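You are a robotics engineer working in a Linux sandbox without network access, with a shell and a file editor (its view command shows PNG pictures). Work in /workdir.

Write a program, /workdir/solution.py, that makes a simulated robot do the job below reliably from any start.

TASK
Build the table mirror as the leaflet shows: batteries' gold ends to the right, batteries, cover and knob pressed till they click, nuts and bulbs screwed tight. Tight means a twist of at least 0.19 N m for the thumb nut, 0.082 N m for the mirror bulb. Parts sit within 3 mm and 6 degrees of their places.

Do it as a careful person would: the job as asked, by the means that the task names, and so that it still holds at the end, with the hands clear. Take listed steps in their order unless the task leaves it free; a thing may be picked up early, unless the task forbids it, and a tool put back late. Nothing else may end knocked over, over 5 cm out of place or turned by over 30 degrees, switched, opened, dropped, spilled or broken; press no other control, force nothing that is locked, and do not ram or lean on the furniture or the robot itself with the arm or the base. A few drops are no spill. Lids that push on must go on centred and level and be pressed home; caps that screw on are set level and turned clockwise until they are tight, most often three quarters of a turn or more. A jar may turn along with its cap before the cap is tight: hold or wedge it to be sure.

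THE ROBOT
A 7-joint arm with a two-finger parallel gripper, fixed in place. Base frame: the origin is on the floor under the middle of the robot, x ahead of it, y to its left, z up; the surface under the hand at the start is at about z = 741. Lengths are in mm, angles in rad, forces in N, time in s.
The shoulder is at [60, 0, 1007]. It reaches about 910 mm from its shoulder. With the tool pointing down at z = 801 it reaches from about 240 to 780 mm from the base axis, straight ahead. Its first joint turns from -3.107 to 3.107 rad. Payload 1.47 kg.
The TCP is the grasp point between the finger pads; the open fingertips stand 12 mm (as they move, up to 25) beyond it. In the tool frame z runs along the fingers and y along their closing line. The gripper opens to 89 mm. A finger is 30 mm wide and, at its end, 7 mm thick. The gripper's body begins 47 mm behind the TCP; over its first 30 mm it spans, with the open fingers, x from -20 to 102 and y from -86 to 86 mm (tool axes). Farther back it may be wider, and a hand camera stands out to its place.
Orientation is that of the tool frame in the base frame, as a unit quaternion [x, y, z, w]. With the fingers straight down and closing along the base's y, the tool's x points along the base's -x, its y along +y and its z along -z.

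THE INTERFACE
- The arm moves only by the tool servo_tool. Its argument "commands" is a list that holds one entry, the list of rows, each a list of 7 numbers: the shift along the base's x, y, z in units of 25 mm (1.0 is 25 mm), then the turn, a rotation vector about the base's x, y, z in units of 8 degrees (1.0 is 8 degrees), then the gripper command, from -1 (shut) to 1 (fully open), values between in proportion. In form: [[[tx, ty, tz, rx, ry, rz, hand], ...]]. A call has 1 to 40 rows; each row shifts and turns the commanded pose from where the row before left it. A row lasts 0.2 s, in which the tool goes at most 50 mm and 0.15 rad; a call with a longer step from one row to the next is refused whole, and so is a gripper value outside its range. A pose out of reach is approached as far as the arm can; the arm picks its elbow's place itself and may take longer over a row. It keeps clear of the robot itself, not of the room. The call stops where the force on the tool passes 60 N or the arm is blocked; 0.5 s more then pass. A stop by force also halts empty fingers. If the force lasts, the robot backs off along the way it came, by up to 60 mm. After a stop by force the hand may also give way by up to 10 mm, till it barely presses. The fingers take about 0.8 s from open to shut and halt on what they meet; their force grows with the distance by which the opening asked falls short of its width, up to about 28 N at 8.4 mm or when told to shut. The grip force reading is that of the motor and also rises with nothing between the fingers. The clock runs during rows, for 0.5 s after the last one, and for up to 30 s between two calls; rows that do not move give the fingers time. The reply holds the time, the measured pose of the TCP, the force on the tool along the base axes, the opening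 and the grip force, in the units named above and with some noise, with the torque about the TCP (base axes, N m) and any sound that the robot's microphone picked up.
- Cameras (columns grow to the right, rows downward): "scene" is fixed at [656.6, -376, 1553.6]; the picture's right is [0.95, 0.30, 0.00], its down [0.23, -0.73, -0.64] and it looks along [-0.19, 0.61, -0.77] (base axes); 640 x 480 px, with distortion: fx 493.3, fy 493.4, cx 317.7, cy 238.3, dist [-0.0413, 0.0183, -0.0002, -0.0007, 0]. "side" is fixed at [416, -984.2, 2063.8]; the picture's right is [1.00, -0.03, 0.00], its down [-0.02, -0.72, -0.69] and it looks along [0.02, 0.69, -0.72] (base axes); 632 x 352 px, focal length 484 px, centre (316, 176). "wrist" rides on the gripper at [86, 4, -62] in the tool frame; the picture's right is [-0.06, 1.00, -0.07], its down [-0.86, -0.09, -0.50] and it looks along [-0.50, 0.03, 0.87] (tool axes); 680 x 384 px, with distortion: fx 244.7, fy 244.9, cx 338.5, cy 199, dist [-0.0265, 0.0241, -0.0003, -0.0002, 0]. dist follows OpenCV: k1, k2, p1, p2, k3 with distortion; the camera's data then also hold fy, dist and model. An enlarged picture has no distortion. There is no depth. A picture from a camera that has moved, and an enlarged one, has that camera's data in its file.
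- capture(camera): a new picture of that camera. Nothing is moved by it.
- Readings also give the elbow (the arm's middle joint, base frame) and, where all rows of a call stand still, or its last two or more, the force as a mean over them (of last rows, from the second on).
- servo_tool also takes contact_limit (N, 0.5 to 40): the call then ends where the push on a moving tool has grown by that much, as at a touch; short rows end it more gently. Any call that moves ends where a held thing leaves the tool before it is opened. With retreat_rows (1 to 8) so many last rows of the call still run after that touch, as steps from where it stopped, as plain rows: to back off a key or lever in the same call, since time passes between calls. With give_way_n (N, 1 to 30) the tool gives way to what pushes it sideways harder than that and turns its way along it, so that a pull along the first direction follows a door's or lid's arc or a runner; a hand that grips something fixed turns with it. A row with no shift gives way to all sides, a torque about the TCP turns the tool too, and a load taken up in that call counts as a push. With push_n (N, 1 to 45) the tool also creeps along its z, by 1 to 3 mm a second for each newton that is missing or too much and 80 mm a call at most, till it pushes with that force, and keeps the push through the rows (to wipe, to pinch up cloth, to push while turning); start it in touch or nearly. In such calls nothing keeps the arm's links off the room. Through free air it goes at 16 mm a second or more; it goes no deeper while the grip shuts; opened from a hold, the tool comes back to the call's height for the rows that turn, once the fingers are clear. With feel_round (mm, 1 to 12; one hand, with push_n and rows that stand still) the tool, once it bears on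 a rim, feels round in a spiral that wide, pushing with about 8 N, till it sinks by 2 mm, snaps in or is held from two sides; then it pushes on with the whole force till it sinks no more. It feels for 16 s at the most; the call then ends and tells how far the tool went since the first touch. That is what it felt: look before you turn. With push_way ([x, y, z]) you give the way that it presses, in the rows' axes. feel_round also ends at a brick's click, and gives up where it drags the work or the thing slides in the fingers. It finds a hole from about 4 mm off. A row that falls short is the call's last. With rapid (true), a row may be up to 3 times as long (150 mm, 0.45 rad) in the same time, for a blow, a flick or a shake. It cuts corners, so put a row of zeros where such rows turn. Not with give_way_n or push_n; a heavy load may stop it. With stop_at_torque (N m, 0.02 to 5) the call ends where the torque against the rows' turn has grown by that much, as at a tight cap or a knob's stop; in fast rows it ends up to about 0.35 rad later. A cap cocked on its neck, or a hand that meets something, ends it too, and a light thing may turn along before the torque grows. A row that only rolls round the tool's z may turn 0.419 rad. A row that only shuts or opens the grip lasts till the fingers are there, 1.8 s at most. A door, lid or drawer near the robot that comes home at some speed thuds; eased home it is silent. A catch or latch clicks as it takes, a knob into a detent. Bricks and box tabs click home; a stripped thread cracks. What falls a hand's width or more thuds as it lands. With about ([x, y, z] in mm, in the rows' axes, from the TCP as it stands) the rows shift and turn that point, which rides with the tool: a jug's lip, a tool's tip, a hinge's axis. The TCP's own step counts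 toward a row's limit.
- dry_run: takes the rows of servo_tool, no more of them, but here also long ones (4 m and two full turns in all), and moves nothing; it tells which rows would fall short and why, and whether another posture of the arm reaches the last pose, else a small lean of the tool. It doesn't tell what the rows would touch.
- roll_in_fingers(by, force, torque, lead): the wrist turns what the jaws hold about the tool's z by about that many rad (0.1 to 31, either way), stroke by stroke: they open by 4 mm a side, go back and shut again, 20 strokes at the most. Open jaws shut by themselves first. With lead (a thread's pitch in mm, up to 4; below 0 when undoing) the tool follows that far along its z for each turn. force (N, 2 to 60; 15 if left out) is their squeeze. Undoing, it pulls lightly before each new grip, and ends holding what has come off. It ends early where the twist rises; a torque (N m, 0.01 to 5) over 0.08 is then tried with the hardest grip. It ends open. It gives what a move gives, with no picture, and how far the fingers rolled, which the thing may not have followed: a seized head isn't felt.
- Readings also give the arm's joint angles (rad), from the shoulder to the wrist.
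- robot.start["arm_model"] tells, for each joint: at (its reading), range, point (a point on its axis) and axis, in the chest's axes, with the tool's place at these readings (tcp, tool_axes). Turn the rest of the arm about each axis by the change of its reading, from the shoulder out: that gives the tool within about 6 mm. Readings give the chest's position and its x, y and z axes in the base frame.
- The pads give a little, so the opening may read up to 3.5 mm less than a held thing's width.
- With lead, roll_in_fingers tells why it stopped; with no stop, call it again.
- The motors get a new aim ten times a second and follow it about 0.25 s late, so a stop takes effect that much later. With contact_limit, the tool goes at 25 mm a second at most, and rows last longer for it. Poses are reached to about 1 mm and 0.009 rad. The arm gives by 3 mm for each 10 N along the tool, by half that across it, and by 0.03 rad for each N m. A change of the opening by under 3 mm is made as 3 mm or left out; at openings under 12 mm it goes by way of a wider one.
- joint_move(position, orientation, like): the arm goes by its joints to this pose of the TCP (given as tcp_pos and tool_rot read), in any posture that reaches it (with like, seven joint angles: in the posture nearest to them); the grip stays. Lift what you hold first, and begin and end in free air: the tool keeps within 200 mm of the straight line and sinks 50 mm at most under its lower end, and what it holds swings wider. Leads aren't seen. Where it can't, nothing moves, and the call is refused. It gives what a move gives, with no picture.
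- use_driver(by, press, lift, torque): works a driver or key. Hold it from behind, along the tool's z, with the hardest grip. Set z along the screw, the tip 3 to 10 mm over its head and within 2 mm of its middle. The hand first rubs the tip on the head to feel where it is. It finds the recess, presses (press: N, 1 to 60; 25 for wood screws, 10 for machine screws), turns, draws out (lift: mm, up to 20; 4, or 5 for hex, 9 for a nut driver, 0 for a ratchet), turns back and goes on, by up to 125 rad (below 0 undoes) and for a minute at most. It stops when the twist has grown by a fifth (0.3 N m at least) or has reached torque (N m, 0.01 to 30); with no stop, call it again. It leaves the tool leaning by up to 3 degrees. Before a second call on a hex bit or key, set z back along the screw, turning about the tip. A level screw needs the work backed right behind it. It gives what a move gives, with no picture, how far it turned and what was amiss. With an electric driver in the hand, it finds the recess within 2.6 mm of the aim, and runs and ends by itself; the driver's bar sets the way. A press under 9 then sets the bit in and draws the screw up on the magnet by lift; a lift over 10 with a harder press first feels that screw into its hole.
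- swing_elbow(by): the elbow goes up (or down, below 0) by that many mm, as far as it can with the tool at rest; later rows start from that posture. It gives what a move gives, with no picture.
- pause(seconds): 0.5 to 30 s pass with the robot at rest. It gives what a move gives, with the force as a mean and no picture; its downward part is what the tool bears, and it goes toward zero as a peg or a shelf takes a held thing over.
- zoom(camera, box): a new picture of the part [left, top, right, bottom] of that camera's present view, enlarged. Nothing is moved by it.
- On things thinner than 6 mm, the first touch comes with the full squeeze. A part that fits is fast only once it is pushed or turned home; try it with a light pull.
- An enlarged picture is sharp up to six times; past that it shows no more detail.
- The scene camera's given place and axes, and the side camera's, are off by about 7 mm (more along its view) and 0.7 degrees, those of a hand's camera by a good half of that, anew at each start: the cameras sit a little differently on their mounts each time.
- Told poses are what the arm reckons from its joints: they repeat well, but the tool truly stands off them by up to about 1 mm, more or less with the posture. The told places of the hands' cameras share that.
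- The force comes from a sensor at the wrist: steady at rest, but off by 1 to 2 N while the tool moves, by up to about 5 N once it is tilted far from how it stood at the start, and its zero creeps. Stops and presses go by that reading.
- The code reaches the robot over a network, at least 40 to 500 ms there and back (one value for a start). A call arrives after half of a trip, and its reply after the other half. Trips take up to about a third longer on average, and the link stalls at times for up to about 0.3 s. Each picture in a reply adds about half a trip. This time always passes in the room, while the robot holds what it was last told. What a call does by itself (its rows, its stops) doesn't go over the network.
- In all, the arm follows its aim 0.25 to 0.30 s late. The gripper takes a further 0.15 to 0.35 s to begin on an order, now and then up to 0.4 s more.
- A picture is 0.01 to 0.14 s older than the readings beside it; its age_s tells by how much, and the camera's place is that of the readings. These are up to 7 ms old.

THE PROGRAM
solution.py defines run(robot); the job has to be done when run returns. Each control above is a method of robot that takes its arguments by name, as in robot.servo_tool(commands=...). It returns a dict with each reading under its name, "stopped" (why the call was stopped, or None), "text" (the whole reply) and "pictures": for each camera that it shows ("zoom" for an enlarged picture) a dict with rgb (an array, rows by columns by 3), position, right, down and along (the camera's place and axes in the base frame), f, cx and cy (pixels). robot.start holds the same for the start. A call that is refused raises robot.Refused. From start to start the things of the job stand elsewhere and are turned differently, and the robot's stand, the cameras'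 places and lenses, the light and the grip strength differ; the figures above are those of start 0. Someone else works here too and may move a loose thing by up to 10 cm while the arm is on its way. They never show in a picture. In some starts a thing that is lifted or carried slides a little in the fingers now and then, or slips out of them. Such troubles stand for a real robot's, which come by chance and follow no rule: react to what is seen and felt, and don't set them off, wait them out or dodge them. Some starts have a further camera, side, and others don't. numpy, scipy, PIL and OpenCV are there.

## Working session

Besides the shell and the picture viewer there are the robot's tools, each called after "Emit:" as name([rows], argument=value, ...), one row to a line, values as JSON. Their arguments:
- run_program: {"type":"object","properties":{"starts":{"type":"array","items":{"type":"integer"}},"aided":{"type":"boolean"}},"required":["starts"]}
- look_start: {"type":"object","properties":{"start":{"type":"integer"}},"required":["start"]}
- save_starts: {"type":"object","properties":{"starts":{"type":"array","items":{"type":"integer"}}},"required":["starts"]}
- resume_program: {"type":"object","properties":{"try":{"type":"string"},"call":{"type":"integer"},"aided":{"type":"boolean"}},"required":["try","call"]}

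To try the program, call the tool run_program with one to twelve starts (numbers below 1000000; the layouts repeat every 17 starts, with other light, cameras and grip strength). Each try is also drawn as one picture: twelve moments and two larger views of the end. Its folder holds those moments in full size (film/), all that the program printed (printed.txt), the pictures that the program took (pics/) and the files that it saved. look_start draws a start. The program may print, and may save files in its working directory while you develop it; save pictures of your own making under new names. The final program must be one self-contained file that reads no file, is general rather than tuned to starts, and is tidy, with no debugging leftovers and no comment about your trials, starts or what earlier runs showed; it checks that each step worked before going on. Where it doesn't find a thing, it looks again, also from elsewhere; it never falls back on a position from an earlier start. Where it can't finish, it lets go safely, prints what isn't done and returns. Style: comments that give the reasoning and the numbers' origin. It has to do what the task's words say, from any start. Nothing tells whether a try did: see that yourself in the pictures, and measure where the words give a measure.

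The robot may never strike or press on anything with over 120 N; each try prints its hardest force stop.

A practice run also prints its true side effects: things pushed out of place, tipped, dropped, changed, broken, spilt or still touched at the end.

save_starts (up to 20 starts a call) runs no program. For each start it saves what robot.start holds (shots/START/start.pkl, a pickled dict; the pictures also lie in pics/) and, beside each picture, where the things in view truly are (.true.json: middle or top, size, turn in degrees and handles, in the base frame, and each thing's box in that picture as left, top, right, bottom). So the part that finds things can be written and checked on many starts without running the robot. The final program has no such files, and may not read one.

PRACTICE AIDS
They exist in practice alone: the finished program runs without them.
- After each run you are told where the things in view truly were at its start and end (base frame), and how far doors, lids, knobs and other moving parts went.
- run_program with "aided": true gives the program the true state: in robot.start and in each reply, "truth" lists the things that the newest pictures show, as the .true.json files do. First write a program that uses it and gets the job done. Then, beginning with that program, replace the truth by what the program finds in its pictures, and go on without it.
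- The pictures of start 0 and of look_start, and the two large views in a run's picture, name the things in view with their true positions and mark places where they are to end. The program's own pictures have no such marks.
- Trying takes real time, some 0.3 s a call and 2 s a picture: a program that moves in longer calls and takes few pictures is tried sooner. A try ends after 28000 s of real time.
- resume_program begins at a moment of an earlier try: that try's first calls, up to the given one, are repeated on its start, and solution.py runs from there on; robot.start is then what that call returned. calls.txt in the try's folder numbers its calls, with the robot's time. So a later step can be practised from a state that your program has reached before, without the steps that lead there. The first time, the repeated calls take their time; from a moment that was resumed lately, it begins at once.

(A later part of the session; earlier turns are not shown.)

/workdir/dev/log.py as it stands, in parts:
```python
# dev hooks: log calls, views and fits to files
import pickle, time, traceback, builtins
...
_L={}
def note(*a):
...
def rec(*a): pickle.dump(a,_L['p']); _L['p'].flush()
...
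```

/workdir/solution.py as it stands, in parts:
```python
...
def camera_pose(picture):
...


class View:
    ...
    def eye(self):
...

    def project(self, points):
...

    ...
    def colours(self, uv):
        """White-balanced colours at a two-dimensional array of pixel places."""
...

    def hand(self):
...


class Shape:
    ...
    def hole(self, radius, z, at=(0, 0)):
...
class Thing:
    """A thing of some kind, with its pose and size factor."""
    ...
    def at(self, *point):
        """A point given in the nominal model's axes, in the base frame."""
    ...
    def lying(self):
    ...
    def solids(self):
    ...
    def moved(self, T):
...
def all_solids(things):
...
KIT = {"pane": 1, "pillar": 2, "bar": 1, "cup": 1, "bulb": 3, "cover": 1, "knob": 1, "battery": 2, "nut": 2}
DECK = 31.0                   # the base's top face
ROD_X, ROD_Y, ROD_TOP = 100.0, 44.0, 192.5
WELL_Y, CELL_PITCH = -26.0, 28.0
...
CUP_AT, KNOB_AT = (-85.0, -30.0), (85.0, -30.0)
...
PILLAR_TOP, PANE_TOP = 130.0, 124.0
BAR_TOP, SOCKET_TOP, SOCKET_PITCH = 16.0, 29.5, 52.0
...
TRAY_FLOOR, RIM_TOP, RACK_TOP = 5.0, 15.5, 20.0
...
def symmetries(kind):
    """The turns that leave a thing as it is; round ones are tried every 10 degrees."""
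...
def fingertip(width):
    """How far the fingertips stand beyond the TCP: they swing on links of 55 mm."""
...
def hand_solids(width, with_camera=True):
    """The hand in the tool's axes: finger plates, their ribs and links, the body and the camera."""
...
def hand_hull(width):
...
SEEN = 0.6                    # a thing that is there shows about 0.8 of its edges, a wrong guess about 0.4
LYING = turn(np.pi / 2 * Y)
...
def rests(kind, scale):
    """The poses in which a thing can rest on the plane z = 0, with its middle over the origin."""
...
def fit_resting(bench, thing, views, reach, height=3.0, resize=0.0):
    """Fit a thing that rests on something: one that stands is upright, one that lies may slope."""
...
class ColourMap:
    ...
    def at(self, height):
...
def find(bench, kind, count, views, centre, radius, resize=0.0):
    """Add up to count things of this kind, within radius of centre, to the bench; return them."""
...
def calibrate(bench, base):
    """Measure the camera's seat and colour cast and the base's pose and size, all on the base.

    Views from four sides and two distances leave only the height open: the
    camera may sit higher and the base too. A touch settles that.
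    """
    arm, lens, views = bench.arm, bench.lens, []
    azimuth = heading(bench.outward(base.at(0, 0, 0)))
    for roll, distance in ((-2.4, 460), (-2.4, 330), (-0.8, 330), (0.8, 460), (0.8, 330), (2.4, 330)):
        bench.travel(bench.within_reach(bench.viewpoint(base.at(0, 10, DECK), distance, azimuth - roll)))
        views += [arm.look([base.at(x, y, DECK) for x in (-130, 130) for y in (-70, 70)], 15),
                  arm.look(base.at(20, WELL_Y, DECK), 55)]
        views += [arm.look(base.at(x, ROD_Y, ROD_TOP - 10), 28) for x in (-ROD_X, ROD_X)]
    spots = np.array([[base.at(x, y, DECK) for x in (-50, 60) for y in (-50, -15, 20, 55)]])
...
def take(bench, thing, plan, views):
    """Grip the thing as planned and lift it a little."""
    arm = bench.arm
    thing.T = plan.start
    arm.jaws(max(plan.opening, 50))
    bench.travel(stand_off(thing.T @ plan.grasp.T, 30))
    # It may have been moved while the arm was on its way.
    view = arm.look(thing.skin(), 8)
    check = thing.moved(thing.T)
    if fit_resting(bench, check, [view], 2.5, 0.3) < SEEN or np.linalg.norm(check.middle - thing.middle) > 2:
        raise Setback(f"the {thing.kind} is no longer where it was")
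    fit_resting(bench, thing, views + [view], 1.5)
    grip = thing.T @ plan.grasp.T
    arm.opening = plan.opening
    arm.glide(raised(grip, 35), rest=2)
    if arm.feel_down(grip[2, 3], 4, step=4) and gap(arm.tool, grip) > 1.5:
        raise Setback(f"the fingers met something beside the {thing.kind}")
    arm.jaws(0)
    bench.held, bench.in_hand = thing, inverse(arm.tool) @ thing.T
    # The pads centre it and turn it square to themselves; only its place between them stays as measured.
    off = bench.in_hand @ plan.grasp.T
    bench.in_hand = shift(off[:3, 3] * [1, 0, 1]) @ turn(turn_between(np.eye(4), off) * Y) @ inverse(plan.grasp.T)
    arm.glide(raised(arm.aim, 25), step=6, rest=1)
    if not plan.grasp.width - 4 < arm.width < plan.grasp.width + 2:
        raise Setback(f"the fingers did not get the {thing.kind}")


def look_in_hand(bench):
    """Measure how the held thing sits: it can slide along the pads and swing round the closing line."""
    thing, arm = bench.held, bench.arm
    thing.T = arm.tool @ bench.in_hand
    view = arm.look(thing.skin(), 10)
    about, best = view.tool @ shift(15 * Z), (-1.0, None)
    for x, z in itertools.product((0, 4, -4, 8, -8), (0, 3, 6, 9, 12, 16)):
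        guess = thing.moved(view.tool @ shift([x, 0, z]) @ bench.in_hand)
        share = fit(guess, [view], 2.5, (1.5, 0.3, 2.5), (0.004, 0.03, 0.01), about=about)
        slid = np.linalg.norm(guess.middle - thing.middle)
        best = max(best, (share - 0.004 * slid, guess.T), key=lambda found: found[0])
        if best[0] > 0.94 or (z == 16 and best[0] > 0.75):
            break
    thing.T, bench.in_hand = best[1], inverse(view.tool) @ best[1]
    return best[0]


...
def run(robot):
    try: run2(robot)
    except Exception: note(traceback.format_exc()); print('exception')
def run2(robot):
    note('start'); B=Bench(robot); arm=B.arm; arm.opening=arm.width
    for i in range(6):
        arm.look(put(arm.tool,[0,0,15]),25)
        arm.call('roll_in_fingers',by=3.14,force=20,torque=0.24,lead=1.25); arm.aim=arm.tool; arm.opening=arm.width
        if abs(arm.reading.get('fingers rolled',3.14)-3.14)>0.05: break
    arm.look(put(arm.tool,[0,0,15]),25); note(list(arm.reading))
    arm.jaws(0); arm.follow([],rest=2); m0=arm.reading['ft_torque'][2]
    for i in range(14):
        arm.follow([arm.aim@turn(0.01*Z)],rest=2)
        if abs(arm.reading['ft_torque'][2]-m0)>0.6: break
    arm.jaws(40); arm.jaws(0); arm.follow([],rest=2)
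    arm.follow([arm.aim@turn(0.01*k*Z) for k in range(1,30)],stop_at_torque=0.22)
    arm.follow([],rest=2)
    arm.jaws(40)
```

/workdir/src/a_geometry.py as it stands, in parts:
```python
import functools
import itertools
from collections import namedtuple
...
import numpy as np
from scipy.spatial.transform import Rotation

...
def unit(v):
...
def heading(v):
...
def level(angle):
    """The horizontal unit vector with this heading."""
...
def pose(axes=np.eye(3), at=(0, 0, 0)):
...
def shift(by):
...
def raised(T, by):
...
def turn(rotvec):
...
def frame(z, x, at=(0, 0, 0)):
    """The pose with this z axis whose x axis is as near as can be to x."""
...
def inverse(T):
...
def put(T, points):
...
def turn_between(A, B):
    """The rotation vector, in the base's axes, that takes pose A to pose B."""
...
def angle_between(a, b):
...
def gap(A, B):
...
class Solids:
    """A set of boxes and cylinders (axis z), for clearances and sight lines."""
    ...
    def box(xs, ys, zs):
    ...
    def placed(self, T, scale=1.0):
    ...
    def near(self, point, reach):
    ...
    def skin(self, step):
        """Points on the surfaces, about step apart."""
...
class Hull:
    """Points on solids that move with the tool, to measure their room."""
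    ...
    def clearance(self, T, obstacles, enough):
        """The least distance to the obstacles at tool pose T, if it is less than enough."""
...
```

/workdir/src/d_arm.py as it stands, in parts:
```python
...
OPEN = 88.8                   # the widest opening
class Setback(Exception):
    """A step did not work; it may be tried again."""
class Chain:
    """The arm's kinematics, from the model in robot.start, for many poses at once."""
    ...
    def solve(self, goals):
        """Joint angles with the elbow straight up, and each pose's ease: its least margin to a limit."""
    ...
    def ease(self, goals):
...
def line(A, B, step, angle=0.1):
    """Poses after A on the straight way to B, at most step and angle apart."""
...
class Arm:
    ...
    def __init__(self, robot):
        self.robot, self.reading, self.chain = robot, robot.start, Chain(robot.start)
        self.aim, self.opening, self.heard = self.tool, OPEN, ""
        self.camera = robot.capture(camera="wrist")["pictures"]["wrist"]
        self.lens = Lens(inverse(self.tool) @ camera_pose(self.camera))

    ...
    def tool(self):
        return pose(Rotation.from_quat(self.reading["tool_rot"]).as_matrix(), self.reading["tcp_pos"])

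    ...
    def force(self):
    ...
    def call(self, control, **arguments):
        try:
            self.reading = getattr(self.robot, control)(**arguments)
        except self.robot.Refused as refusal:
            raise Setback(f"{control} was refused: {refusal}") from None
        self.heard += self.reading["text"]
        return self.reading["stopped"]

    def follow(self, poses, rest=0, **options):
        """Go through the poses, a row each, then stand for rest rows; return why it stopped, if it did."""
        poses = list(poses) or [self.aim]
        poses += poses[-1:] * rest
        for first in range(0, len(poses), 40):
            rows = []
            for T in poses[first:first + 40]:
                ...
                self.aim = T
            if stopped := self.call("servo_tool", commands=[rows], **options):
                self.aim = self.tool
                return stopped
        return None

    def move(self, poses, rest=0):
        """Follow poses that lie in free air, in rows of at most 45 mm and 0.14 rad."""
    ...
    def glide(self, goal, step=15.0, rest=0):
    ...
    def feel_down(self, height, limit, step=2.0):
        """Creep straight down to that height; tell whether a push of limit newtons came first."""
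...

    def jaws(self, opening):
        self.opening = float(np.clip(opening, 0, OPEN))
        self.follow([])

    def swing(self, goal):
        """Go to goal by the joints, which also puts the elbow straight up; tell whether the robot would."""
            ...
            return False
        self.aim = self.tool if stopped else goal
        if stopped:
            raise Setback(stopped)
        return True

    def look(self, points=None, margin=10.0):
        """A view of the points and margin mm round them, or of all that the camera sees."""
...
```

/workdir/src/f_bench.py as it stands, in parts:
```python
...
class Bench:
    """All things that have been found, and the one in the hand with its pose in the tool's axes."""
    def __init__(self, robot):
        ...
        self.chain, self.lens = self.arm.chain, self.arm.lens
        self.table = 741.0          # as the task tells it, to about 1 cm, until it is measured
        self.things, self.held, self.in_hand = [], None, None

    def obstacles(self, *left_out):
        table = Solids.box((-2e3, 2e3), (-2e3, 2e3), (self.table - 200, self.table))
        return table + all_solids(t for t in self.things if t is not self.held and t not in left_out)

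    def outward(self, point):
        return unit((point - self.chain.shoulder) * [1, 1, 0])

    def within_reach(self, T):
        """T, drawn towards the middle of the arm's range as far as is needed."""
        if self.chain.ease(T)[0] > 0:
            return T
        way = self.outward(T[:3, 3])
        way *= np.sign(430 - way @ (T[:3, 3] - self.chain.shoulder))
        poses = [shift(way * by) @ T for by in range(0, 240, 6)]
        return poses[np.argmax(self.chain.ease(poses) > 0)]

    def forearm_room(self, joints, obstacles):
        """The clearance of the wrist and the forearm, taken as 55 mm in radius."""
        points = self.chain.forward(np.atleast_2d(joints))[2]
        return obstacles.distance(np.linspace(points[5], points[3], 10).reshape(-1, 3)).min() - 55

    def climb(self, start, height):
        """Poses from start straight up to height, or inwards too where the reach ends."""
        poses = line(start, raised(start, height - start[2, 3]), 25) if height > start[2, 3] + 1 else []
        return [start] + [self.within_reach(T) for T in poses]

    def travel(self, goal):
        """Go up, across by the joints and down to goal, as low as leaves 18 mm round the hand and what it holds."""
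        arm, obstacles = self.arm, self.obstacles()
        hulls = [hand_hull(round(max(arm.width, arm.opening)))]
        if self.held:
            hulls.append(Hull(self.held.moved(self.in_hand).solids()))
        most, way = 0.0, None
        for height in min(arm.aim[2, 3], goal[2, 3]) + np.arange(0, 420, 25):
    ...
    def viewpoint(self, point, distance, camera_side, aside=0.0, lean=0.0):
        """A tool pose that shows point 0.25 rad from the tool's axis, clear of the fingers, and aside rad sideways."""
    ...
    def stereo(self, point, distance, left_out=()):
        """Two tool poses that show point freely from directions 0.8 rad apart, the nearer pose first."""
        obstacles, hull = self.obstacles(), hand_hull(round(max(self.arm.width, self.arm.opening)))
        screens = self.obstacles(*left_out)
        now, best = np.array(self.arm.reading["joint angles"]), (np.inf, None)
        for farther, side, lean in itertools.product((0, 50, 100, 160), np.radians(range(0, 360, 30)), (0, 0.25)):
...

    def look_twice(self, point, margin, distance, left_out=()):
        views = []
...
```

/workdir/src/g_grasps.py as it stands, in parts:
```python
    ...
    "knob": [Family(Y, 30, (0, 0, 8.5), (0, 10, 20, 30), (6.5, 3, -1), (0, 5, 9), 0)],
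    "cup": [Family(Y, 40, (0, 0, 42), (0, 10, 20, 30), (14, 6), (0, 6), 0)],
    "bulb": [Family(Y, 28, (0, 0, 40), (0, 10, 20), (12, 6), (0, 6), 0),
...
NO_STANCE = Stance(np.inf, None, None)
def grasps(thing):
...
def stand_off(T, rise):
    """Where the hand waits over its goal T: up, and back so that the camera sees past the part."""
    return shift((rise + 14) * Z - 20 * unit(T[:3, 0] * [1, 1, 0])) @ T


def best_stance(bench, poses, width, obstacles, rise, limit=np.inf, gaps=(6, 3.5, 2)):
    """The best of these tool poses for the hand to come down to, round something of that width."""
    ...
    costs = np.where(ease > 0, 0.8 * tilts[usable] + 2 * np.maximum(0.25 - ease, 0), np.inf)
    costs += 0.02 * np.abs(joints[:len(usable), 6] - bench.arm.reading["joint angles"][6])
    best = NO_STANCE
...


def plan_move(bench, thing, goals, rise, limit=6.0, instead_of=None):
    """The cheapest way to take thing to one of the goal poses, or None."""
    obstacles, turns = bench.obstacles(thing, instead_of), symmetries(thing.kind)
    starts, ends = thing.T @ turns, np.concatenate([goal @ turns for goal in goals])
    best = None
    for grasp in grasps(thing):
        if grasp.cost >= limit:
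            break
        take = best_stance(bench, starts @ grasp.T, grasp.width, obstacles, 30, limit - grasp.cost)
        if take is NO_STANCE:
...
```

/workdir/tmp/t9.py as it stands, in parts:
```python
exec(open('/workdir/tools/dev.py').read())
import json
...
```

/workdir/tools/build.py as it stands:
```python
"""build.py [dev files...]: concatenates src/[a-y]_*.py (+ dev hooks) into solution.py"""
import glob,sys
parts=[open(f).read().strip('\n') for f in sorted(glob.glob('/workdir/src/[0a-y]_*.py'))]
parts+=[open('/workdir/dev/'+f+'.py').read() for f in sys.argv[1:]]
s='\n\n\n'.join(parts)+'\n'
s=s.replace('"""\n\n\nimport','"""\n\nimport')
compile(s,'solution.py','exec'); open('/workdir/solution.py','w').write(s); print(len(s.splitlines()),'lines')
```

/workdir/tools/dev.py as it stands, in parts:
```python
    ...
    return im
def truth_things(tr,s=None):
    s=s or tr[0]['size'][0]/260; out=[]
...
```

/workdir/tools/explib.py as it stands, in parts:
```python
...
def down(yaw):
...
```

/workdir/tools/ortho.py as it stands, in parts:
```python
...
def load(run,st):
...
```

View /workdir/runs/012_start10/film.png

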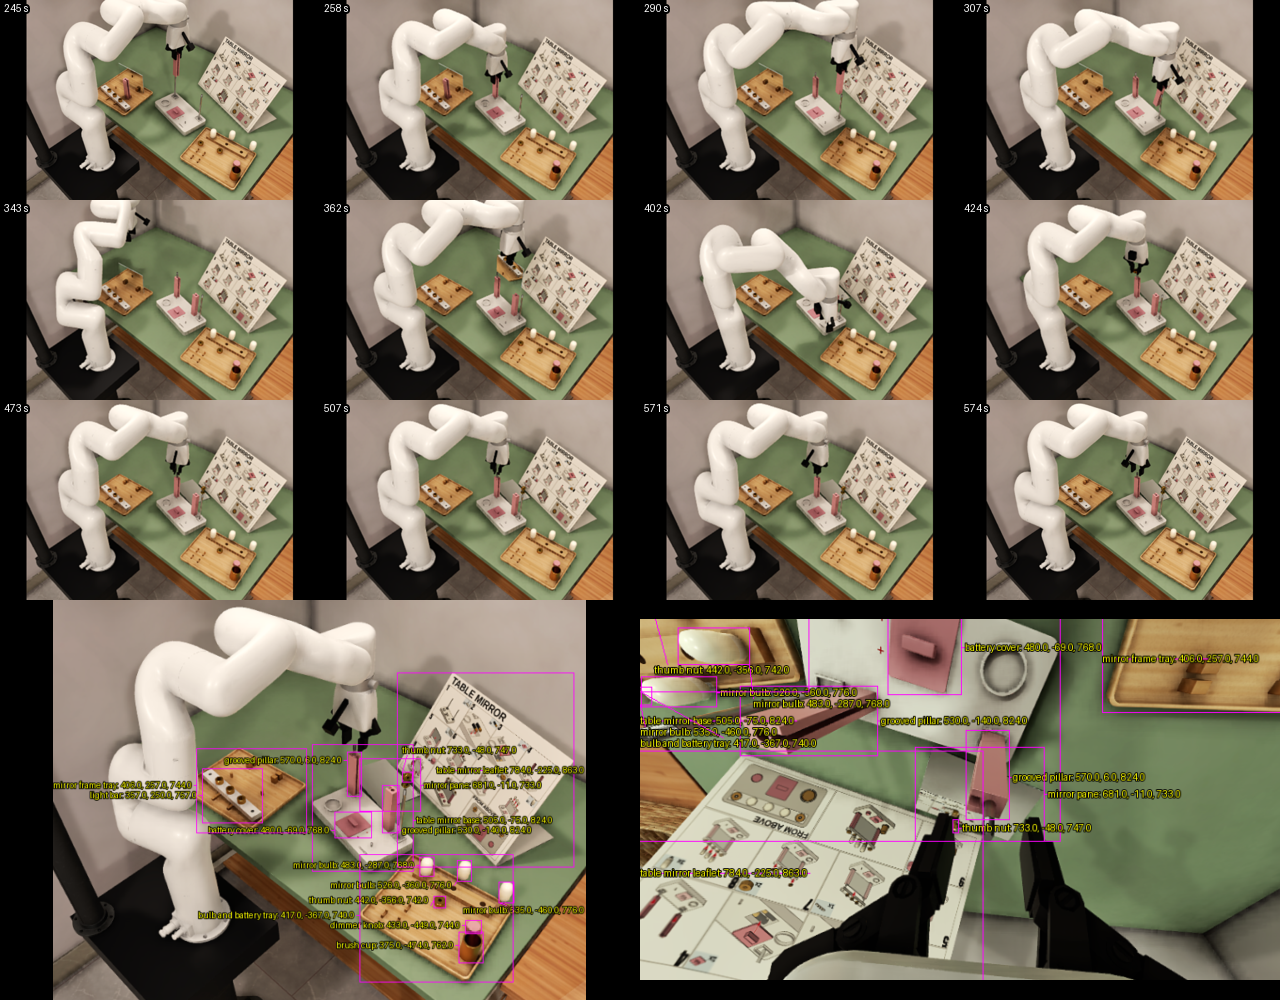

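```bash
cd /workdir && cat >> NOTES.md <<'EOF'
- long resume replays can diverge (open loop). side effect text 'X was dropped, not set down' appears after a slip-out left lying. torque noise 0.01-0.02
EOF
python3 - <<'EOF'
p='/workdir/src/d_arm.py'; s=open(p).read()
s=s.replace('''        self.heard += self.reading["text"]
        return self.reading["stopped"]
''','''        self.heard += self.reading["text"]
        if self.reading["stopped"]:
            self.aim = self.tool
        return self.reading["stopped"]
''')
s=s.replace('''            if stopped := self.call("servo_tool", commands=[rows], **options):
                self.aim = self.tool
                return stopped
''','''            if stopped := self.call("servo_tool", commands=[rows], **options):
                return stopped
''')
s=s.replace('''        self.aim = self.tool if stopped else goal
        if stopped:
            raise Setback(stopped)
        return True
''','''        if stopped:
            raise Setback(stopped)
        self.aim = goal
        return True
''')
s=s.replace('''    def jaws(self, opening):''','''    def feel_round(self, radius, push):
        """Let the robot push down and feel round for the hole; the aim then is where the tool has got to."""
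        self.follow([], rest=2, push_n=push, push_way=[0, 0, -1], feel_round=radius)
        self.aim = pose(self.aim[:3, :3], self.tool[:3, 3])

    def jaws(self, opening):''')
open(p,'w').write(s)

p='/workdir/src/f_bench.py'; s=open(p).read()
a=s.index('        self.table = 741.0'); b=s.index('    def outward')
s=s[:a]+'''        self.table = 741.0          # as the task tells it, to about 1 cm, until it is measured
        self.things, self.mounted, self.base = [], [], None
        self.held = self.in_hand = self.taken_from = self.last_seen = None

    @property
    def scale(self):
        return self.base.scale if self.base else 1.0

    def of_kind(self, *kinds):
        return [thing for thing in self.things if thing.kind in kinds]

    def loose(self, near, *kinds):
        """The parts that are not mounted yet, the nearest first."""
        return sorted((thing for thing in self.of_kind(*kinds or KIT) if thing not in self.mounted),
                      key=lambda thing: thing.solids().distance([near])[0])

    def missing(self):
        return {kind: lack for kind, count in KIT.items() if (lack := count - len(self.of_kind(kind)))}

    def forget(self, thing):
        """Strike out a part that is not where it was thought to be."""
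        self.things.remove(thing)
        self.last_seen = thing.middle

    def obstacles(self, *left_out):
        table = Solids.box((-2e3, 2e3), (-2e3, 2e3), (self.table - 200, self.table))
        return table + all_solids(t for t in self.things if t is not self.held and t not in left_out)

    def hulls(self, width):
        """The hand and what it holds, with room for that to slide 15 mm down the fingers."""
        hulls = [hand_hull(round(width))]
        if self.held:
            hulls.append(Hull(all_solids(self.held.moved(shift(by * Z) @ self.in_hand) for by in (0, 15))))
        return hulls

'''+s[b:]
s=s.replace('''        hulls = [hand_hull(round(max(arm.width, arm.opening)))]
        if self.held:
            hulls.append(Hull(self.held.moved(self.in_hand).solids()))
        most, way''','''        hulls = self.hulls(max(arm.width, arm.opening))
        while min(hull.clearance(goal, obstacles, 3) for hull in hulls) < 3:
            goal = self.within_reach(raised(goal, 10))      # something is in the way there: stop higher
        most, way''')
s=s.replace('''        obstacles, hull = self.obstacles(), hand_hull(round(max(self.arm.width, self.arm.opening)))
        screens = self.obstacles(*left_out)
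''','''        obstacles, screens, hull = self.obstacles(), self.obstacles(*left_out), hand_hull(round(OPEN))
''')
s=s[:s.index('    def look_twice')]+'''    def look_down_on(self, point, distance, aside, lean):
        """Take the hand high over point, with the camera on its far side."""
        self.travel(self.within_reach(self.viewpoint(point, distance, heading(self.outward(point)), aside, lean)))
'''
open(p,'w').write(s)

p='/workdir/src/g_grasps.py'; s=open(p).read()
s=s.replace('''    return shift((rise + 14) * Z - 20''','''    return shift((rise + 22) * Z - 20''')
s=s.replace("obstacles, 30, limit - grasp.cost)","obstacles, 22, limit - grasp.cost)")
s=s.replace('''def plan_move(bench, thing, goals, rise, limit=6.0, instead_of=None):
    """The cheapest way to take thing to one of the goal poses, or None."""
    obstacles, turns = bench.obstacles(thing, instead_of), symmetries(thing.kind)
''','''def suits_mounting(kind, grasp):
    """What is screwed must be held along its axis; a battery held by its ends does not get into the well."""
    if kind in ("nut", "bulb"):
        return np.abs(grasp.T[:2, 2:]).max() < 1e-3
    return kind != "battery" or abs(grasp.T[2, 1]) < 0.5


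def plan_move(bench, thing, goals, rise, to_mount=False):
    """The cheapest way to take thing to one of the goal poses, or None."""
    obstacles, turns = bench.obstacles(thing), symmetries(thing.kind)
''')
s=s.replace('''    best = None
    for grasp in grasps(thing):
        if grasp.cost >= limit:
            break
''','''    best, limit = None, np.inf
    for grasp in grasps(thing):
        if grasp.cost >= limit or (to_mount and not suits_mounting(thing.kind, grasp)):
            continue
''')
s=s.replace('(0, 10, 20, 30), (14, 6), (0, 6), 0)]','(0, 10, 20, 30, 45), (14, 6), (0, 6), 0)]')
open(p,'w').write(s)
EOF
cat > src/h_survey.py <<'EOF'
# ---------------------------------------------------------------------------
# Surveying: finding everything at first, and again whatever has moved.
# ---------------------------------------------------------------------------

def overview(bench, azimuth, radius=620):
    """A whole picture from high over the table, and the point in its middle."""
    centre = bench.chain.shoulder * [1, 1, 0] + radius * level(azimuth) + bench.table * Z
    bench.look_down_on(centre, 490, 0, 0.45)
    return bench.arm.look(), centre


def balance_white(lens, colours):
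    white = np.median(np.reshape(colours, (-1, 3)), 0) + 1
    lens.balance = np.float32(lens.balance * white.mean() / white)


def find_base(bench):
    """Look for the base ahead of the hand, then farther and farther to both sides."""
    arm = bench.arm
    azimuth = heading(bench.outward(arm.tool[:3, 3]))
    arm.glide(pose(arm.aim[:3, :3], bench.chain.shoulder + 430 * level(azimuth) + 130 * Z), step=40)
    for aside in (0, 0.5, -0.5, 1, -1, 1.6, -1.6):
        view, centre = overview(bench, azimuth + aside)
        # The palest pixels are those of the base and the leaflet.
        palest = view.rgb.min(2) >= np.percentile(view.rgb.min(2), 96)
        balance_white(bench.lens, view.rgb[palest] * bench.lens.balance)
        if found := find(bench, "base", 1, [view], centre, 400, resize=0.04):
            return found[0]
    raise Setback("the base is nowhere to be seen")


def calibrate(bench, base):
    """Measure the camera's seat and colour cast and the base's pose and size, all on the base.

    Views from four sides and two distances leave only the height open: the
    camera may sit higher and the base too. A touch settles that.
    """
    arm, lens, views = bench.arm, bench.lens, []
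    azimuth = heading(bench.outward(base.at(0, 0, 0)))
    for roll, distance in ((-2.4, 460), (-2.4, 330), (-0.8, 330), (0.8, 460), (0.8, 330), (2.4, 330)):
        bench.travel(bench.within_reach(bench.viewpoint(base.at(0, 10, DECK), distance, azimuth - roll)))
        views += [arm.look([base.at(x, y, DECK) for x in (-130, 130) for y in (-70, 70)], 20),
                  arm.look(base.at(20, WELL_Y, DECK), 55)]
        if len(views) == 2:
            fit(base, views[:1], 20, (15, 15, 0), (0, 0, 0.1), resize=0.04)
        views += [arm.look(base.at(x, ROD_Y, ROD_TOP - 10), 30) for x in (-ROD_X, ROD_X)]
    spots = np.array([[base.at(x, y, DECK) for x in (-50, 60) for y in (-50, -15, 20, 55)]])
    balance_white(lens, [view.colours(view.project(spots)) for view in views[::4]])
    fit(base, views[::4], 12, 10, (0, 0, 0.1), resize=0.04, reseat=True)
    if fit(base, views, 3, (3, 3, 0), (0, 0, 0.1), resize=0.02, reseat=True) < SEEN:
        raise Setback("the views of the base do not agree")
    spot = base.at(0, 35, DECK)
    error = touch(bench, spot, np.radians(range(0, 360, 15)), 16) - spot[2]
    base.T, lens.seat = raised(base.T, error), shift(-error * Z) @ lens.seat
    bench.base, bench.table = base, base.T[2, 3]


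def touch(bench, spot, sides, doubt):
    """Set the shut fingertips on a spot whose height is known to doubt mm; return the height that they feel."""
    arm, tip = bench.arm, fingertip(0)
    poses = np.array([frame(-Z, level(side), spot + doubt * Z) @ turn(lean) @ shift(-tip * Z)
                      for side in sides for lean in (0 * X, 0.25 * X, -0.25 * X)])
    stance = best_stance(bench, poses, 0, bench.obstacles(), 0, gaps=(0,))
    if stance is NO_STANCE:
        raise Setback("the fingers cannot get at the place to touch")
    arm.jaws(0)
    bench.travel(raised(poses[stance.which], 20))
    arm.glide(poses[stance.which], step=5)
    if not arm.feel_down(arm.aim[2, 3] - 2 * doubt, 3, step=1):
        raise Setback("the fingers met nothing")
    return put(arm.tool, tip * Z)[2]


def search(bench, point):
    """Look at the table within 170 mm of point from four sides and add the missing parts that show."""
    centre, views = np.r_[point[:2], bench.table + 40], []
    out = bench.outward(centre)
    for aside, lean in ((-0.35, 0), (0.35, 0), (0.35, 0.5), (-0.35, 0.5)):
        bench.look_down_on(centre, 380, aside, lean)
        views += [bench.arm.look(centre + half * 80 * out, 100) for half in (-1, 1)]
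    for kind, count in bench.missing().items():
        find(bench, kind, count, views, centre, 170)
    return views


def search_all_over(bench, kind):
    """Search for a missing kind: where a part was last seen, on the trays and the base, then all round them."""
    places = [bench.last_seen] + [thing.middle for thing in bench.of_kind("tray", "base")]
    azimuth = heading(bench.outward(bench.base.middle))
    places += [bench.chain.shoulder + radius * level(azimuth + aside)
               for radius in (400, 650) for aside in (-1, -0.6, -0.2, 0.2, 0.6, 1)]
    for place in places:
        if kind in bench.missing() and place is not None:
            search(bench, place)


def survey(bench):
    """Find the base, the trays with their parts, and the leaflet, which the hand must keep off."""
    bench.things, bench.base = [], None
    calibrate(bench, find_base(bench))
    centre = bench.base.middle + 80 * bench.outward(bench.base.middle)
    for radius in (620, 520):
        if len(bench.of_kind("tray", "leaflet")) < 3:
            views = [overview(bench, heading(bench.outward(centre)) + aside, radius)[0] for aside in (0.8, 0.3, -0.3, -0.8)]
            for kind, count in (("tray", 2), ("leaflet", 1)):
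                find(bench, kind, count - len(bench.of_kind(kind)), views, centre, 520)
    racks = []
    for tray in bench.of_kind("tray"):
        views = search(bench, tray.middle)
        fit_resting(bench, tray, views, 3, height=0)
        for T in tray.T @ symmetries("tray"):
            rack = Thing("rack", T, tray.scale)
            racks.append((fit(rack, views, 1.5, (0.5, 0.5, 0), (0, 0, 0.005), bench.obstacles()), rack))
    bench.things += [rack for _, rack in sorted(racks, key=lambda pair: pair[0])[-1:]]


def inspect(bench, thing):
    """Measure a loose part and its neighbours from close by; return the views of it."""
    arm, middle, radius = bench.arm, thing.middle, thing.shape.radius * thing.scale
    close, wide, fits = [], [], []
    for T in bench.stereo(middle, 150 + 1.3 * radius, [thing]):
        bench.travel(T)
        close.append(arm.look(middle, radius + 12))
        wide.append(arm.look(middle, 90))
    for thing.T in (thing.T, shift(middle) @ turn(np.pi * Z) @ shift(-middle) @ thing.T):    # either way round
        fits.append((fit_resting(bench, thing, close, 6), thing.T))
    share, thing.T = max(fits, key=lambda pair: pair[0])
    if share < SEEN:
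        bench.forget(thing)
        raise Setback(f"the {thing.kind} is no longer where it was")
    for other in bench.loose(middle)[1:4]:
        before = other.T
        if fit_resting(bench, other, wide, 3) < SEEN:
            other.T = before
    return close


def track_base(bench, focus):
    """Measure the base again, most closely round focus, for it slides easily. Tell whether it was still there."""
    arm, base, before = bench.arm, bench.base, bench.base.T

    def refit(T, views, reach):
        trial = base.moved(T)
        screens = bench.obstacles(base, *bench.mounted) + all_solids(bench.mounted).placed(T @ inverse(before))
        if bench.held:
            screens += bench.held.moved(arm.tool @ bench.in_hand).solids()
        return fit(trial, views, reach, (reach, reach, 0), (0, 0, reach / 150), screens), trial.T

    outline = [base.at(x, y, DECK) for x in (-130, 130) for y in (-70, 70)]
    share, T = refit(before, [arm.look(outline, 15), arm.look(focus, 40)], 6)
    still_there = share > SEEN
    for aside in (0, 0.3, -0.3):
        if share <= SEEN:
            views = [overview(bench, heading(bench.outward(base.middle)) + aside)[0]]
            tried = itertools.islice(guesses(bench, "base", views, base.middle, 200, 8, (0,)), 6)
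            share, T = max((refit(guess.T, views, 20) for guess in [base, *tried]), key=lambda pair: pair[0])
    if share <= SEEN:
        raise Setback("the base is not to be seen")
    for thing in [base] + bench.mounted:
        thing.T = T @ inverse(before) @ thing.T
    return still_there
EOF
cat > src/i_handling.py <<'EOF'
# ---------------------------------------------------------------------------
# Taking a part and putting it down.
# ---------------------------------------------------------------------------

def come_over(arm, T, height):
    """Go across to over the tool pose T, then down to that height above it."""
    over = raised(T, max(arm.aim[2, 3] - T[2, 3], height))
    arm.move(line(arm.aim, over, 10) + line(over, raised(T, height), 10), rest=1)


def check_held(bench):
    if bench.arm.width < 1.5:       # the thinnest part, the pane, is 4 mm thick
        raise Setback(f"the {bench.held.kind} has slipped out of the fingers")


def take(bench, thing, plan, views):
    """Grip the thing as planned and lift it a little."""
    arm = bench.arm
    thing.T = plan.start
    arm.jaws(plan.opening)
    bench.travel(stand_off(thing.T @ plan.grasp.T, 22))
    # It may have been moved while the arm was on its way.
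    view, middle = arm.look(thing.skin(), 8), thing.middle
    if fit_resting(bench, thing, [view], 2.5, 0.3) < 0.5 or np.linalg.norm(thing.middle - middle) > 2:
        raise Setback(f"the {thing.kind} has been moved")
    fit_resting(bench, thing, views + [view], 1.5)
    grip = thing.T @ plan.grasp.T
    come_over(arm, grip, 35)
    if arm.feel_down(grip[2, 3], 4, step=4) and gap(arm.tool, grip) > 2:
        for other in bench.loose(middle)[:3]:
            bench.forget(other)
        raise Setback(f"the fingers met something beside the {thing.kind}")
    arm.jaws(0)
    bench.held, bench.taken_from = thing, thing.T
    # The pads centre it and turn it square to themselves; only its place between them stays as measured.
    off = inverse(arm.tool) @ grip
    bench.in_hand = shift(off[:3, 3] * [1, 0, 1]) @ turn(turn_between(np.eye(4), off) * Y) @ inverse(plan.grasp.T)
    if not max(plan.grasp.width - 4, 1.5) < arm.width < plan.grasp.width + 3:
        raise Setback(f"the fingers did not get the {thing.kind}")
    arm.glide(raised(arm.aim, 25), step=6, rest=1)
    check_held(bench)


def look_in_hand(bench):
    """Measure how the held thing sits. Mostly it has slid down the pads, if at all; it can also shift and swing."""
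    thing, arm = bench.held, bench.arm
    check_held(bench)
    thing.T = arm.tool @ bench.in_hand
    view = arm.look(np.r_[thing.skin(), thing.skin() - 10 * Z], 8)
    about, best = view.tool @ shift(15 * Z), (0.0, None)
    slides = [(shift(-down * Z), (0.4, 0.3, 3), 0.015) for down in range(0, 24, 3)]
    swings = [(about @ shift([x, 0, z]) @ turn(angle * Y) @ inverse(about), (3, 0.3, 3), 0.15)
              for angle in (0, 0.2, -0.2, 0.5, -0.5) for x in (0, 5, -5) for z in (0, 6, 14)]
    for trials in (slides[:1], slides[1:], swings):
        for change, slide, tilt in trials:
            guess = thing.moved(change @ view.tool @ bench.in_hand)
            share = fit(guess, [view], 2.5 + 10 * tilt, slide, (0.004, tilt, 0.01), bench.obstacles(), about)
            best = max(best, (share - 0.002 * gap(guess.T, thing.T), guess.T), key=lambda pair: pair[0])
        if best[0] > (0.93 if len(trials) == 1 else 0.75):
            break
    if best[0] < 0.5:
        raise Setback(f"the {thing.kind} sits askew in the fingers")
    thing.T, bench.in_hand = best[1], inverse(view.tool) @ best[1]


def let_go(bench, opening):
    """Open the fingers no wider than there is room for, and draw them up past the thing."""
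    arm, thing = bench.arm, bench.held
    thing.T, bench.held = arm.tool @ bench.in_hand, None
    arm.jaws(opening)
    rise_over(bench, thing)


def rise_over(bench, thing):
    arm = bench.arm
    lowest = hand_solids(arm.width).placed(arm.aim).skin(100)[:, 2].min()
    by = max(thing.skin()[:, 2].max() + 8 - lowest, 10)
    arm.move([bench.within_reach(T) for T in line(arm.aim, raised(arm.aim, by), 7)])


def set_down(bench, goal, opening):
    """Put the held thing down at the pose goal, by touch."""
    arm, thing = bench.arm, bench.held
    if gap(arm.tool @ bench.in_hand, goal) > 30:
        bench.travel(stand_off(goal @ inverse(bench.in_hand), 10))
        with contextlib.suppress(Setback):      # it has to go down even if it cannot be made out
            look_in_hand(bench)
        come_over(arm, goal @ inverse(bench.in_hand), 25)
    arm.feel_down((goal @ inverse(bench.in_hand))[2, 3] - 4, 3, step=2)
    let_go(bench, opening)
    thing.T = goal


def free_spots(bench, thing):
    """The roomiest places between the trays and the base, where the table is sure to be, or on the tray with the rack."""
    points = np.concatenate([other.skin() for other in bench.things if other is not thing])
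    outline = cv2.convexHull(np.float32(np.concatenate([t.skin()[:, :2] for t in bench.of_kind("base", "tray")])))
    ticks = np.arange(-400, 401, 12)
    grid = [bench.base.middle[:2] + step for step in itertools.product(ticks, ticks)]
    floors = [[np.r_[xy, bench.table] for xy in grid if cv2.pointPolygonTest(outline, xy.tolist(), True) > 20]]
    floors += [[rack.at(x, y, TRAY_FLOOR) for x in range(-90, 91, 10) for y in range(-80, 31, 10)]
               for rack in bench.of_kind("rack")]
    rated, spots = [], []
    for floor in map(np.array, floors):
        room = cKDTree(points[points[:, 2] > floor[0, 2] + 2.5, :2]).query(floor[:, :2])[0]
        reach = np.hypot(*(floor - bench.chain.shoulder).T[:2])
        merit = np.minimum(room, 70) - 0.2 * np.maximum(abs(reach - 480) - 100, 0)
        rated += zip(merit - 0.02 * np.linalg.norm(floor - thing.middle, axis=1), floor)
    for _, spot in sorted(rated, key=lambda pair: -pair[0]):
        if len(spots) < 4 and all(np.linalg.norm(spot - other) > 60 for other in spots):
            spots.append(spot)
    return spots


def lay_out(bench, thing, views):
    """Move a part to a free spot, the right way up, so that it can be gripped afresh; tell whether that could be done."""
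    rest, obstacles = rests(thing.kind, thing.scale)[0], bench.obstacles(thing)
    round_about_z = rest[2, 2] > 0.5 and len(symmetries(thing.kind)) > 2
    for spot in free_spots(bench, thing):
        goals = [shift(spot) @ turn(np.radians(yaw) * Z) @ rest for yaw in range(0, 1 if round_about_z else 360, 30)]
        goals = [T for T in goals if obstacles.distance(thing.moved(raised(T, 8)).skin()).min() > 6]
        if goals and (plan := plan_move(bench, thing, goals, 10)):
            take(bench, thing, plan, views)
            set_down(bench, plan.goal, plan.parting)
            return True
    return False


def recover(bench):
    """After a setback: put back what is still held, and free the hand."""
    arm = bench.arm
    arm.follow([], rest=3)
    if bench.held and arm.width >= 1.5:
        with contextlib.suppress(Setback):
            set_down(bench, bench.taken_from, arm.width + 7)
    if thing := bench.held:
        if arm.width >= 1.5:        # it could not be carried back: it goes down where it is
            arm.feel_down(bench.table, 3, step=4)
            arm.jaws(arm.width + 7)
        thing.T, bench.held = arm.tool @ bench.in_hand, None
        bench.forget(thing)
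    arm.follow(line(arm.aim, bench.within_reach(raised(arm.aim, 40)), 8))
EOF
cat > src/j_job.py <<'EOF'
# ---------------------------------------------------------------------------
# The job: the leaflet's steps in their order.
# ---------------------------------------------------------------------------

# A part's place in the base's axes; how far over it the part is clear of what guides it in;
# and how far over it the part may come to rest before it is pressed or screwed home.
Seat = namedtuple("Seat", "name kind at axes rise proud")
UPRIGHT = np.eye(4)
SEATS = [
    Seat("rear battery", "battery", (0, WELL_Y + CELL_PITCH / 2, 17.5), LYING, 14, 15),    # gold end to the right
    Seat("front battery", "battery", (0, WELL_Y - CELL_PITCH / 2, 17.5), LYING, 14, 15),
    Seat("cover", "cover", (0, WELL_Y, DECK), UPRIGHT, 4, 5),
    Seat("left pillar", "pillar", (-ROD_X, ROD_Y, DECK), UPRIGHT, ROD_TOP - DECK, 2.5),
    Seat("right pillar", "pillar", (ROD_X, ROD_Y, DECK), turn(np.pi * Z), ROD_TOP - DECK, 2.5),
    Seat("pane", "pane", (0, ROD_Y, DECK + 4.7), UPRIGHT, ROD_TOP - DECK - 4.7, 25),
    Seat("light bar", "bar", (0, ROD_Y, DECK + PILLAR_TOP), UPRIGHT, 32, 3),
    Seat("left nut", "nut", (-ROD_X, ROD_Y, DECK + PILLAR_TOP + BAR_TOP), UPRIGHT, 16, 10),
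    Seat("right nut", "nut", (ROD_X, ROD_Y, DECK + PILLAR_TOP + BAR_TOP), UPRIGHT, 16, 10),
    Seat("left bulb", "bulb", (-SOCKET_PITCH, ROD_Y, 178.5), UPRIGHT, 12, 8),
    Seat("middle bulb", "bulb", (0, ROD_Y, 178.5), UPRIGHT, 12, 8),
    Seat("right bulb", "bulb", (SOCKET_PITCH, ROD_Y, 178.5), UPRIGHT, 12, 8),
    Seat("cup", "cup", (*CUP_AT, DECK), UPRIGHT, 8, 2.5),
    Seat("knob", "knob", (*KNOB_AT, DECK), UPRIGHT, 12, 6),
]


def place_of(bench, seat):
    return bench.base.T @ shift(np.multiply(seat.at, bench.scale)) @ seat.axes


def draw_base_nearer(bench):
    """Screwing needs the tool upright. If a thread is too far out for that, slide the base in by its battery well."""
    arm, base = bench.arm, bench.base
    tools = [frame(-Z, bench.outward(base.middle), base.at(*seat.at) + (seat.rise + 25 + grip) * Z)
             for seat in SEATS for kind, grip in (("nut", 26), ("bulb", 52)) if seat.kind == kind]
    inward, others = heading(-bench.outward(base.middle)), all_solids(t for t in bench.things if t is not base)
    for by in (far * level(inward + aside) for far in range(0, 46, 5) for aside in (0, 0.3, -0.3, 0.6, -0.6)):
        if bench.chain.ease(shift(by) @ tools).min() > 0.03 and (not by.any() or others.distance(base.skin()[::3] + by).min() > 4):
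            break
    else:
        raise Setback("the base stands too far out for screwing")
    if by.any():
        opening = 60 * base.scale - 17      # the fingers' backs then span the well, with 2 mm to spare each side
        poses = np.array([frame(-Z, side * base.T[:3, 0], base.at(0, WELL_Y, DECK) + (fingertip(opening) - 6) * Z)
                          for side in (-1, 1)])
        inside = poses[bench.chain.ease(poses).argmax()]
        bench.travel(raised(inside, 40))
        arm.jaws(opening)
        come_over(arm, inside, 15)
        if arm.feel_down(inside[2, 3], 4) and gap(arm.tool, inside) > 3:
            raise Setback("the fingers did not get into the well")
        arm.glide(shift(by + 2 * unit(by)) @ arm.aim, step=3)
        arm.jaws(opening - 6)
        bench.travel(bench.within_reach(raised(arm.aim, 200)))
        base.T = shift(by) @ base.T
        track_base(bench, base.at(0, WELL_Y, DECK))


def fetch(bench, seat):
    """Get a part for the seat into the hand; one that lies awkwardly, or hems it in, is laid out first."""
    place = place_of(bench, seat)
    search_all_over(bench, seat.kind)
    if not (parts := bench.loose(place[:3, 3], seat.kind)):
        raise Setback(f"no {seat.kind} is to be found")
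    for _ in range(4):
        views = inspect(bench, parts[0])
        # The fingers' ribs do not fit the well: a battery is let go 11.5 mm up and drops into its clip.
        goal = raised(place, 11.5 * bench.scale * (seat.kind == "battery"))
        if plan := plan_move(bench, parts[0], [goal], seat.rise * bench.scale, to_mount=True):
            take(bench, parts[0], plan, views)
            return plan
        if not (lay_out(bench, parts[0], views) or
                any(lay_out(bench, other, inspect(bench, other)) for other in bench.loose(parts[0].middle)[1:3])):
            break
    raise Setback(f"the fingers cannot get at the {seat.kind}")


def bring(bench, seat, plan):
    """Carry the part to over its seat, measure both there, and return the pose that it is to have."""
    arm, rise = bench.arm, seat.rise * bench.scale
    relative = inverse(bench.base.T) @ plan.goal
    # The first look is from over the rods, in case the base has been moved.
    for height in sorted({max(rise, (ROD_TOP - seat.at[2] - 1) * bench.scale), rise}, reverse=True):
        for _ in range(2):
            goal = bench.base.T @ relative
            bench.travel(bench.within_reach(stand_off(goal @ inverse(bench.in_hand), height)))
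            look_in_hand(bench)
            if track_base(bench, goal[:3, 3] + rise * Z):
                break
    goal = bench.base.T @ relative
    if seat.kind == "bulb":         # the sockets are on the bar, which has some play on the rods
        bar = bench.of_kind("bar")[0]
        seen = bar.moved(bar.T)
        screens = bench.obstacles(bar) + bench.held.solids()
        if fit(seen, [arm.look(goal[:3, 3], 45)], 2, (1, 1, 0), (0, 0, 0.005), screens) > SEEN:
            goal[:2, 3] = seen.at(round(put(inverse(bar.T), goal[:3, 3])[0] / SOCKET_PITCH) * SOCKET_PITCH, 0, 0)[:2]
    return goal


def lower(bench, seat, goal):
    """Lower the held part to the pose goal. Where it meets a rim on the way, feel round for the hole.

    The fits have about 0.5 mm of play, no more than the arm's own scatter.
    """
    arm, proud = bench.arm, seat.proud * bench.scale

    def left():
        return (arm.tool @ bench.in_hand)[2, 3] - place_of(bench, seat)[2, 3]

    come_over(arm, goal @ inverse(bench.in_hand), seat.rise * bench.scale + 8)
    for _ in range(5):
        height = (goal @ inverse(bench.in_hand))[2, 3]
        touched = arm.feel_down(height - 6 * (seat.kind != "battery"), 6, step=3)
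        if left() > proud:
            look_in_hand(bench)     # it may only have slid down in the fingers
        check_held(bench)
        if left() < proud:
            return
        if touched:
            arm.feel_round(3, 6)
    raise Setback(f"the {seat.name} does not go down into its place")


def press(bench, seat, thing):
    """Press the part with the shut fingers till it clicks; it takes up to 42 N, and the robot stops at 60."""
    arm = bench.arm
    top = np.r_[thing.middle[:2], thing.skin()[:, 2].max()]
    sides = np.radians(range(0, 360, 15 if seat.kind == "knob" else 180))
    touch(bench, top, heading(bench.base.T[:3, 0]) + sides, 12)
    for _ in range(16):             # the arm gives, so each step adds about 5 N
        if arm.follow([raised(arm.aim, -2)], rest=2) or "snap" in arm.heard or arm.force[2] > 49:
            break
    arm.glide(raised(arm.aim, 40), step=8)
    if "snap" not in arm.heard:
        raise Setback(f"the {seat.name} did not click")


def screw(bench, seat, thing):
    arm = bench.arm
    torque, pitch = {"nut": (0.24, 1.25), "bulb": (0.11, 2)}[seat.kind]
    thing.T, bench.held = arm.tool @ bench.in_hand, None
    for _ in range(8):
        arm.call("roll_in_fingers", by=6.28, force=20, torque=torque, lead=pitch)
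        arm.aim, arm.opening = arm.tool, arm.width
        fit(thing, [arm.look(thing.skin(), 15)], 4, (0.7, 0.7, 3), 0, bench.obstacles(thing))
        if abs(arm.reading["fingers rolled"] - 6.28) > 0.05:
            break
    arm.jaws(0)
    for _ in range(8):
        arm.follow([arm.aim @ turn(0.01 * Z)], rest=2)
        if arm.reading["ft_torque"][2] > torque:
            break
    arm.jaws(arm.width + 8)
    rise_over(bench, thing)


def check_seat(bench, seat, thing):
    """See that the part is within the task's 3 mm and 6 degrees of its place."""
    arm = bench.arm
    bench.travel(bench.within_reach(stand_off(arm.aim, 10)))
    view = arm.look(thing.skin(), 10)
    fit(thing.moved(thing.T), [view], 4, (1, 1, 2), (0.03, 0.03, 0.1), bench.obstacles(thing), shift(thing.middle))


def mount(bench, seat):
    """Do one of the leaflet's steps."""
    plan = fetch(bench, seat)
    thing, goal = bench.held, bring(bench, seat, plan)
    bench.arm.heard = ""
    lower(bench, seat, goal)
    if seat.kind in ("nut", "bulb"):
        screw(bench, seat, thing)
    else:
        let_go(bench, plan.parting)
    thing.T = raised(goal, place_of(bench, seat)[2, 3] - goal[2, 3])
    if seat.kind in ("battery", "cover", "knob"):
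        press(bench, seat, thing)
    check_seat(bench, seat, thing)
    bench.mounted.append(thing)


def insist(bench, tries, step, *arguments):
    """Do a step; after a setback free the hand and begin it again."""
    for left in reversed(range(tries)):
        try:
            return step(bench, *arguments)
        except Setback:
            recover(bench)
            if not left:
                raise


def prepare(bench):
    survey(bench)
    draw_base_nearer(bench)


def run(robot):
    bench = Bench(robot)
    try:
        insist(bench, 3, prepare)
        for seat in SEATS:
            insist(bench, 7, mount, seat)
        print("The table mirror is built.")
    except Setback as why:
        print(f"Stopped, since {why}. Not done: {', '.join(seat.name for seat in SEATS[len(bench.mounted):])}.")
    with contextlib.suppress(Setback):
        bench.arm.move(bench.climb(bench.arm.aim, bench.table + 380))
EOF
python3 - <<'EOF'
p='/workdir/src/a_geometry.py'; s=open(p).read()
s=s.replace("import functools\n","import contextlib\nimport functools\n").replace("from scipy.spatial.transform","from scipy.spatial import cKDTree\nfrom scipy.spatial.transform")
open(p,'w').write(s)
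EOF
cat >> dev/log.py <<'EOF'
def _rel(B,T): return put(inverse(B.base.T),T[:3,3])/B.scale
def _wrap(name,show=None):
    f=globals()[name]
    def g(B,*a,**k):
        lab=[getattr(x,'name',None) or getattr(x,'kind',None) or (x if isinstance(x,str) else '') for x in a]; t0=time.process_time()
        note('=====' if name in('mount','prepare') else ' >',name,*lab,'t',B.arm.reading['t'])
        if name=='mount': rec('state',B.arm.reading['t'],dict(things=[(t.kind,t.T,t.scale,t in B.mounted) for t in B.things],table=B.table,seat=B.lens.seat,told=B.lens.told_seat,balance=B.lens.balance,aim=B.arm.aim,opening=B.arm.opening))
        try: r=f(B,*a,**k)
        except Setback as e:
            if not hasattr(e,'told'): e.told=1; note('SETBACK in',name,':',e)
            raise
        if show: note(' <',name,show(B,r,*a),'cpu %.1f'%(time.process_time()-t0))
        return r
    globals()[name]=g
def _plan(B,p,t,*a):
    if not p: return None
    tl=lambda T: round(np.degrees(angle_between((T@p.grasp.T)[:3,2],-Z)))
    return 'cost %.2f g%.2f w%.0f open %.0f part %.0f tilt %d %d'%(p.cost,p.grasp.cost,p.grasp.width,p.opening,p.parting,tl(p.start),tl(p.goal)),put(p.grasp.T,fingertip(p.grasp.width)*Z)
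for _n in 'mount prepare search search_all_over inspect take set_down lay_out recover draw_base_nearer press screw check_seat'.split(): _wrap(_n)
_wrap('find',lambda B,r,*a:[t.middle.round() for t in r]); _wrap('plan_move',_plan)
_wrap('look_in_hand',lambda B,r:(put(B.in_hand,B.held.shape.middle*B.scale),B.in_hand[:3,2]*57.3))
_wrap('track_base',lambda B,r,*a:(r,B.base.T[:3,3],np.degrees(heading(B.base.T[:3,0]))))
_wrap('lower',lambda B,r,*a:_rel(B,B.arm.tool@B.in_hand))
_run=run
def run(robot):
    note('start'); z=robot.zoom
    class R:
        def __getattr__(s,n): return getattr(robot,n)
        def zoom(s,**k):
            r=z(**k)
            if 'truth' in r: rec('truth',r.get('t'),_L['n'],r['truth'])
            return r
    try: _run(R())
    except Exception: note(traceback.format_exc()); builtins.print('exception',traceback.format_exc()[-300:])
EOF
cat > tools/mock.py <<'EOF'
"""mock.py layouts...: runs solution.py's logic against a kinematic stand-in (no pictures: fit and guesses are stubbed)"""
import sys,os,json,glob,pickle,time,re
os.environ['OMP_NUM_THREADS']=os.environ['OPENBLAS_NUM_THREADS']='1'
src=open('/workdir/solution.py').read(); cut=src.find('# dev hooks'); cut=len(src) if cut<0 else cut
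exec(compile(src[:cut],'/workdir/solution.py','exec'))
d=open('/workdir/tools/dev.py').read(); exec(d[d.index('def truth_things'):])
rng=np.random.default_rng(0); W=None; SLIP=float(os.environ.get('SLIP',0))
def fit(thing,views,reach,slide,tilt,others=None,about=None,resize=0.0,reseat=False):
    best=(1e9,None)
    for t in W.things:
        if t.kind==thing.kind:
            for S in (symmetries(t.kind) if t.kind!='rack' else [np.eye(4)]):
                T=t.T@S
                if len(symmetries(t.kind))>2 and t.kind!='rack': T=frame(t.T[:3,2],thing.T[:3,0],t.T[:3,3])
                best=min(best,(np.linalg.norm(t.middle-thing.middle)+np.linalg.norm(turn_between(T,thing.T))*t.shape.radius*0.3,T,t),key=lambda x:x[0])
    if best[0]>reach*1.5: return 0.2
    thing.T=best[1].copy()
    if resize: thing.scale=best[2].scale
    return 0.95
def guesses(bench,kind,views,centre,radius,cell,floors):
    for t in W.things:
        if t.kind==kind and np.abs(t.middle-centre)[:2].max()<radius: yield Thing(kind,shift([.5,.5,0])@t.T,bench.scale)
class Mock:
    class Refused(Exception): pass
    def __init__(s,st):
        s.start=S=pickle.load(open(f'/workdir/shots/{st%17}/start.pkl','rb')); tr={}
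        for f in sorted(glob.glob(f'/workdir/shots/{st%17}/pics/*.true.json')):
            for t in json.load(open(f))['things']: tr[(t['name'],*t['centre'])]=t
        s.things=truth_things(list(tr.values())); s.base=s.things[0]; s.table=s.base.T[2,3]
        for t in tr.values():
            if 'leaflet' in t['name']: L=Thing('leaflet',frame(Z,level(np.radians(t['yaw'])),[*t['centre'][:2],s.table]),1.0); L.T=L.T@shift([0,-70,0]); s.things.append(L)
        for kinds,has in((('pillar','pane','bar'),None),(('cup','cover','knob','nut','battery','bulb'),1)):
            c=np.mean([t.middle for t in s.things if t.kind in kinds],0)
            if not any(t.kind=='tray' and np.hypot(*(t.middle-c)[:2])<150 for t in s.things):
                s.things.append(Thing('tray',frame(Z,np.cross(c*[1,1,0],Z),[*c[:2],s.table-11]),s.base.scale))
        s.T=pose(Rotation.from_quat(S['tool_rot']).as_matrix(),S['tcp_pos']); s.aim=s.T; s.seat=inverse(s.T)@camera_pose(S['pictures']['wrist'])
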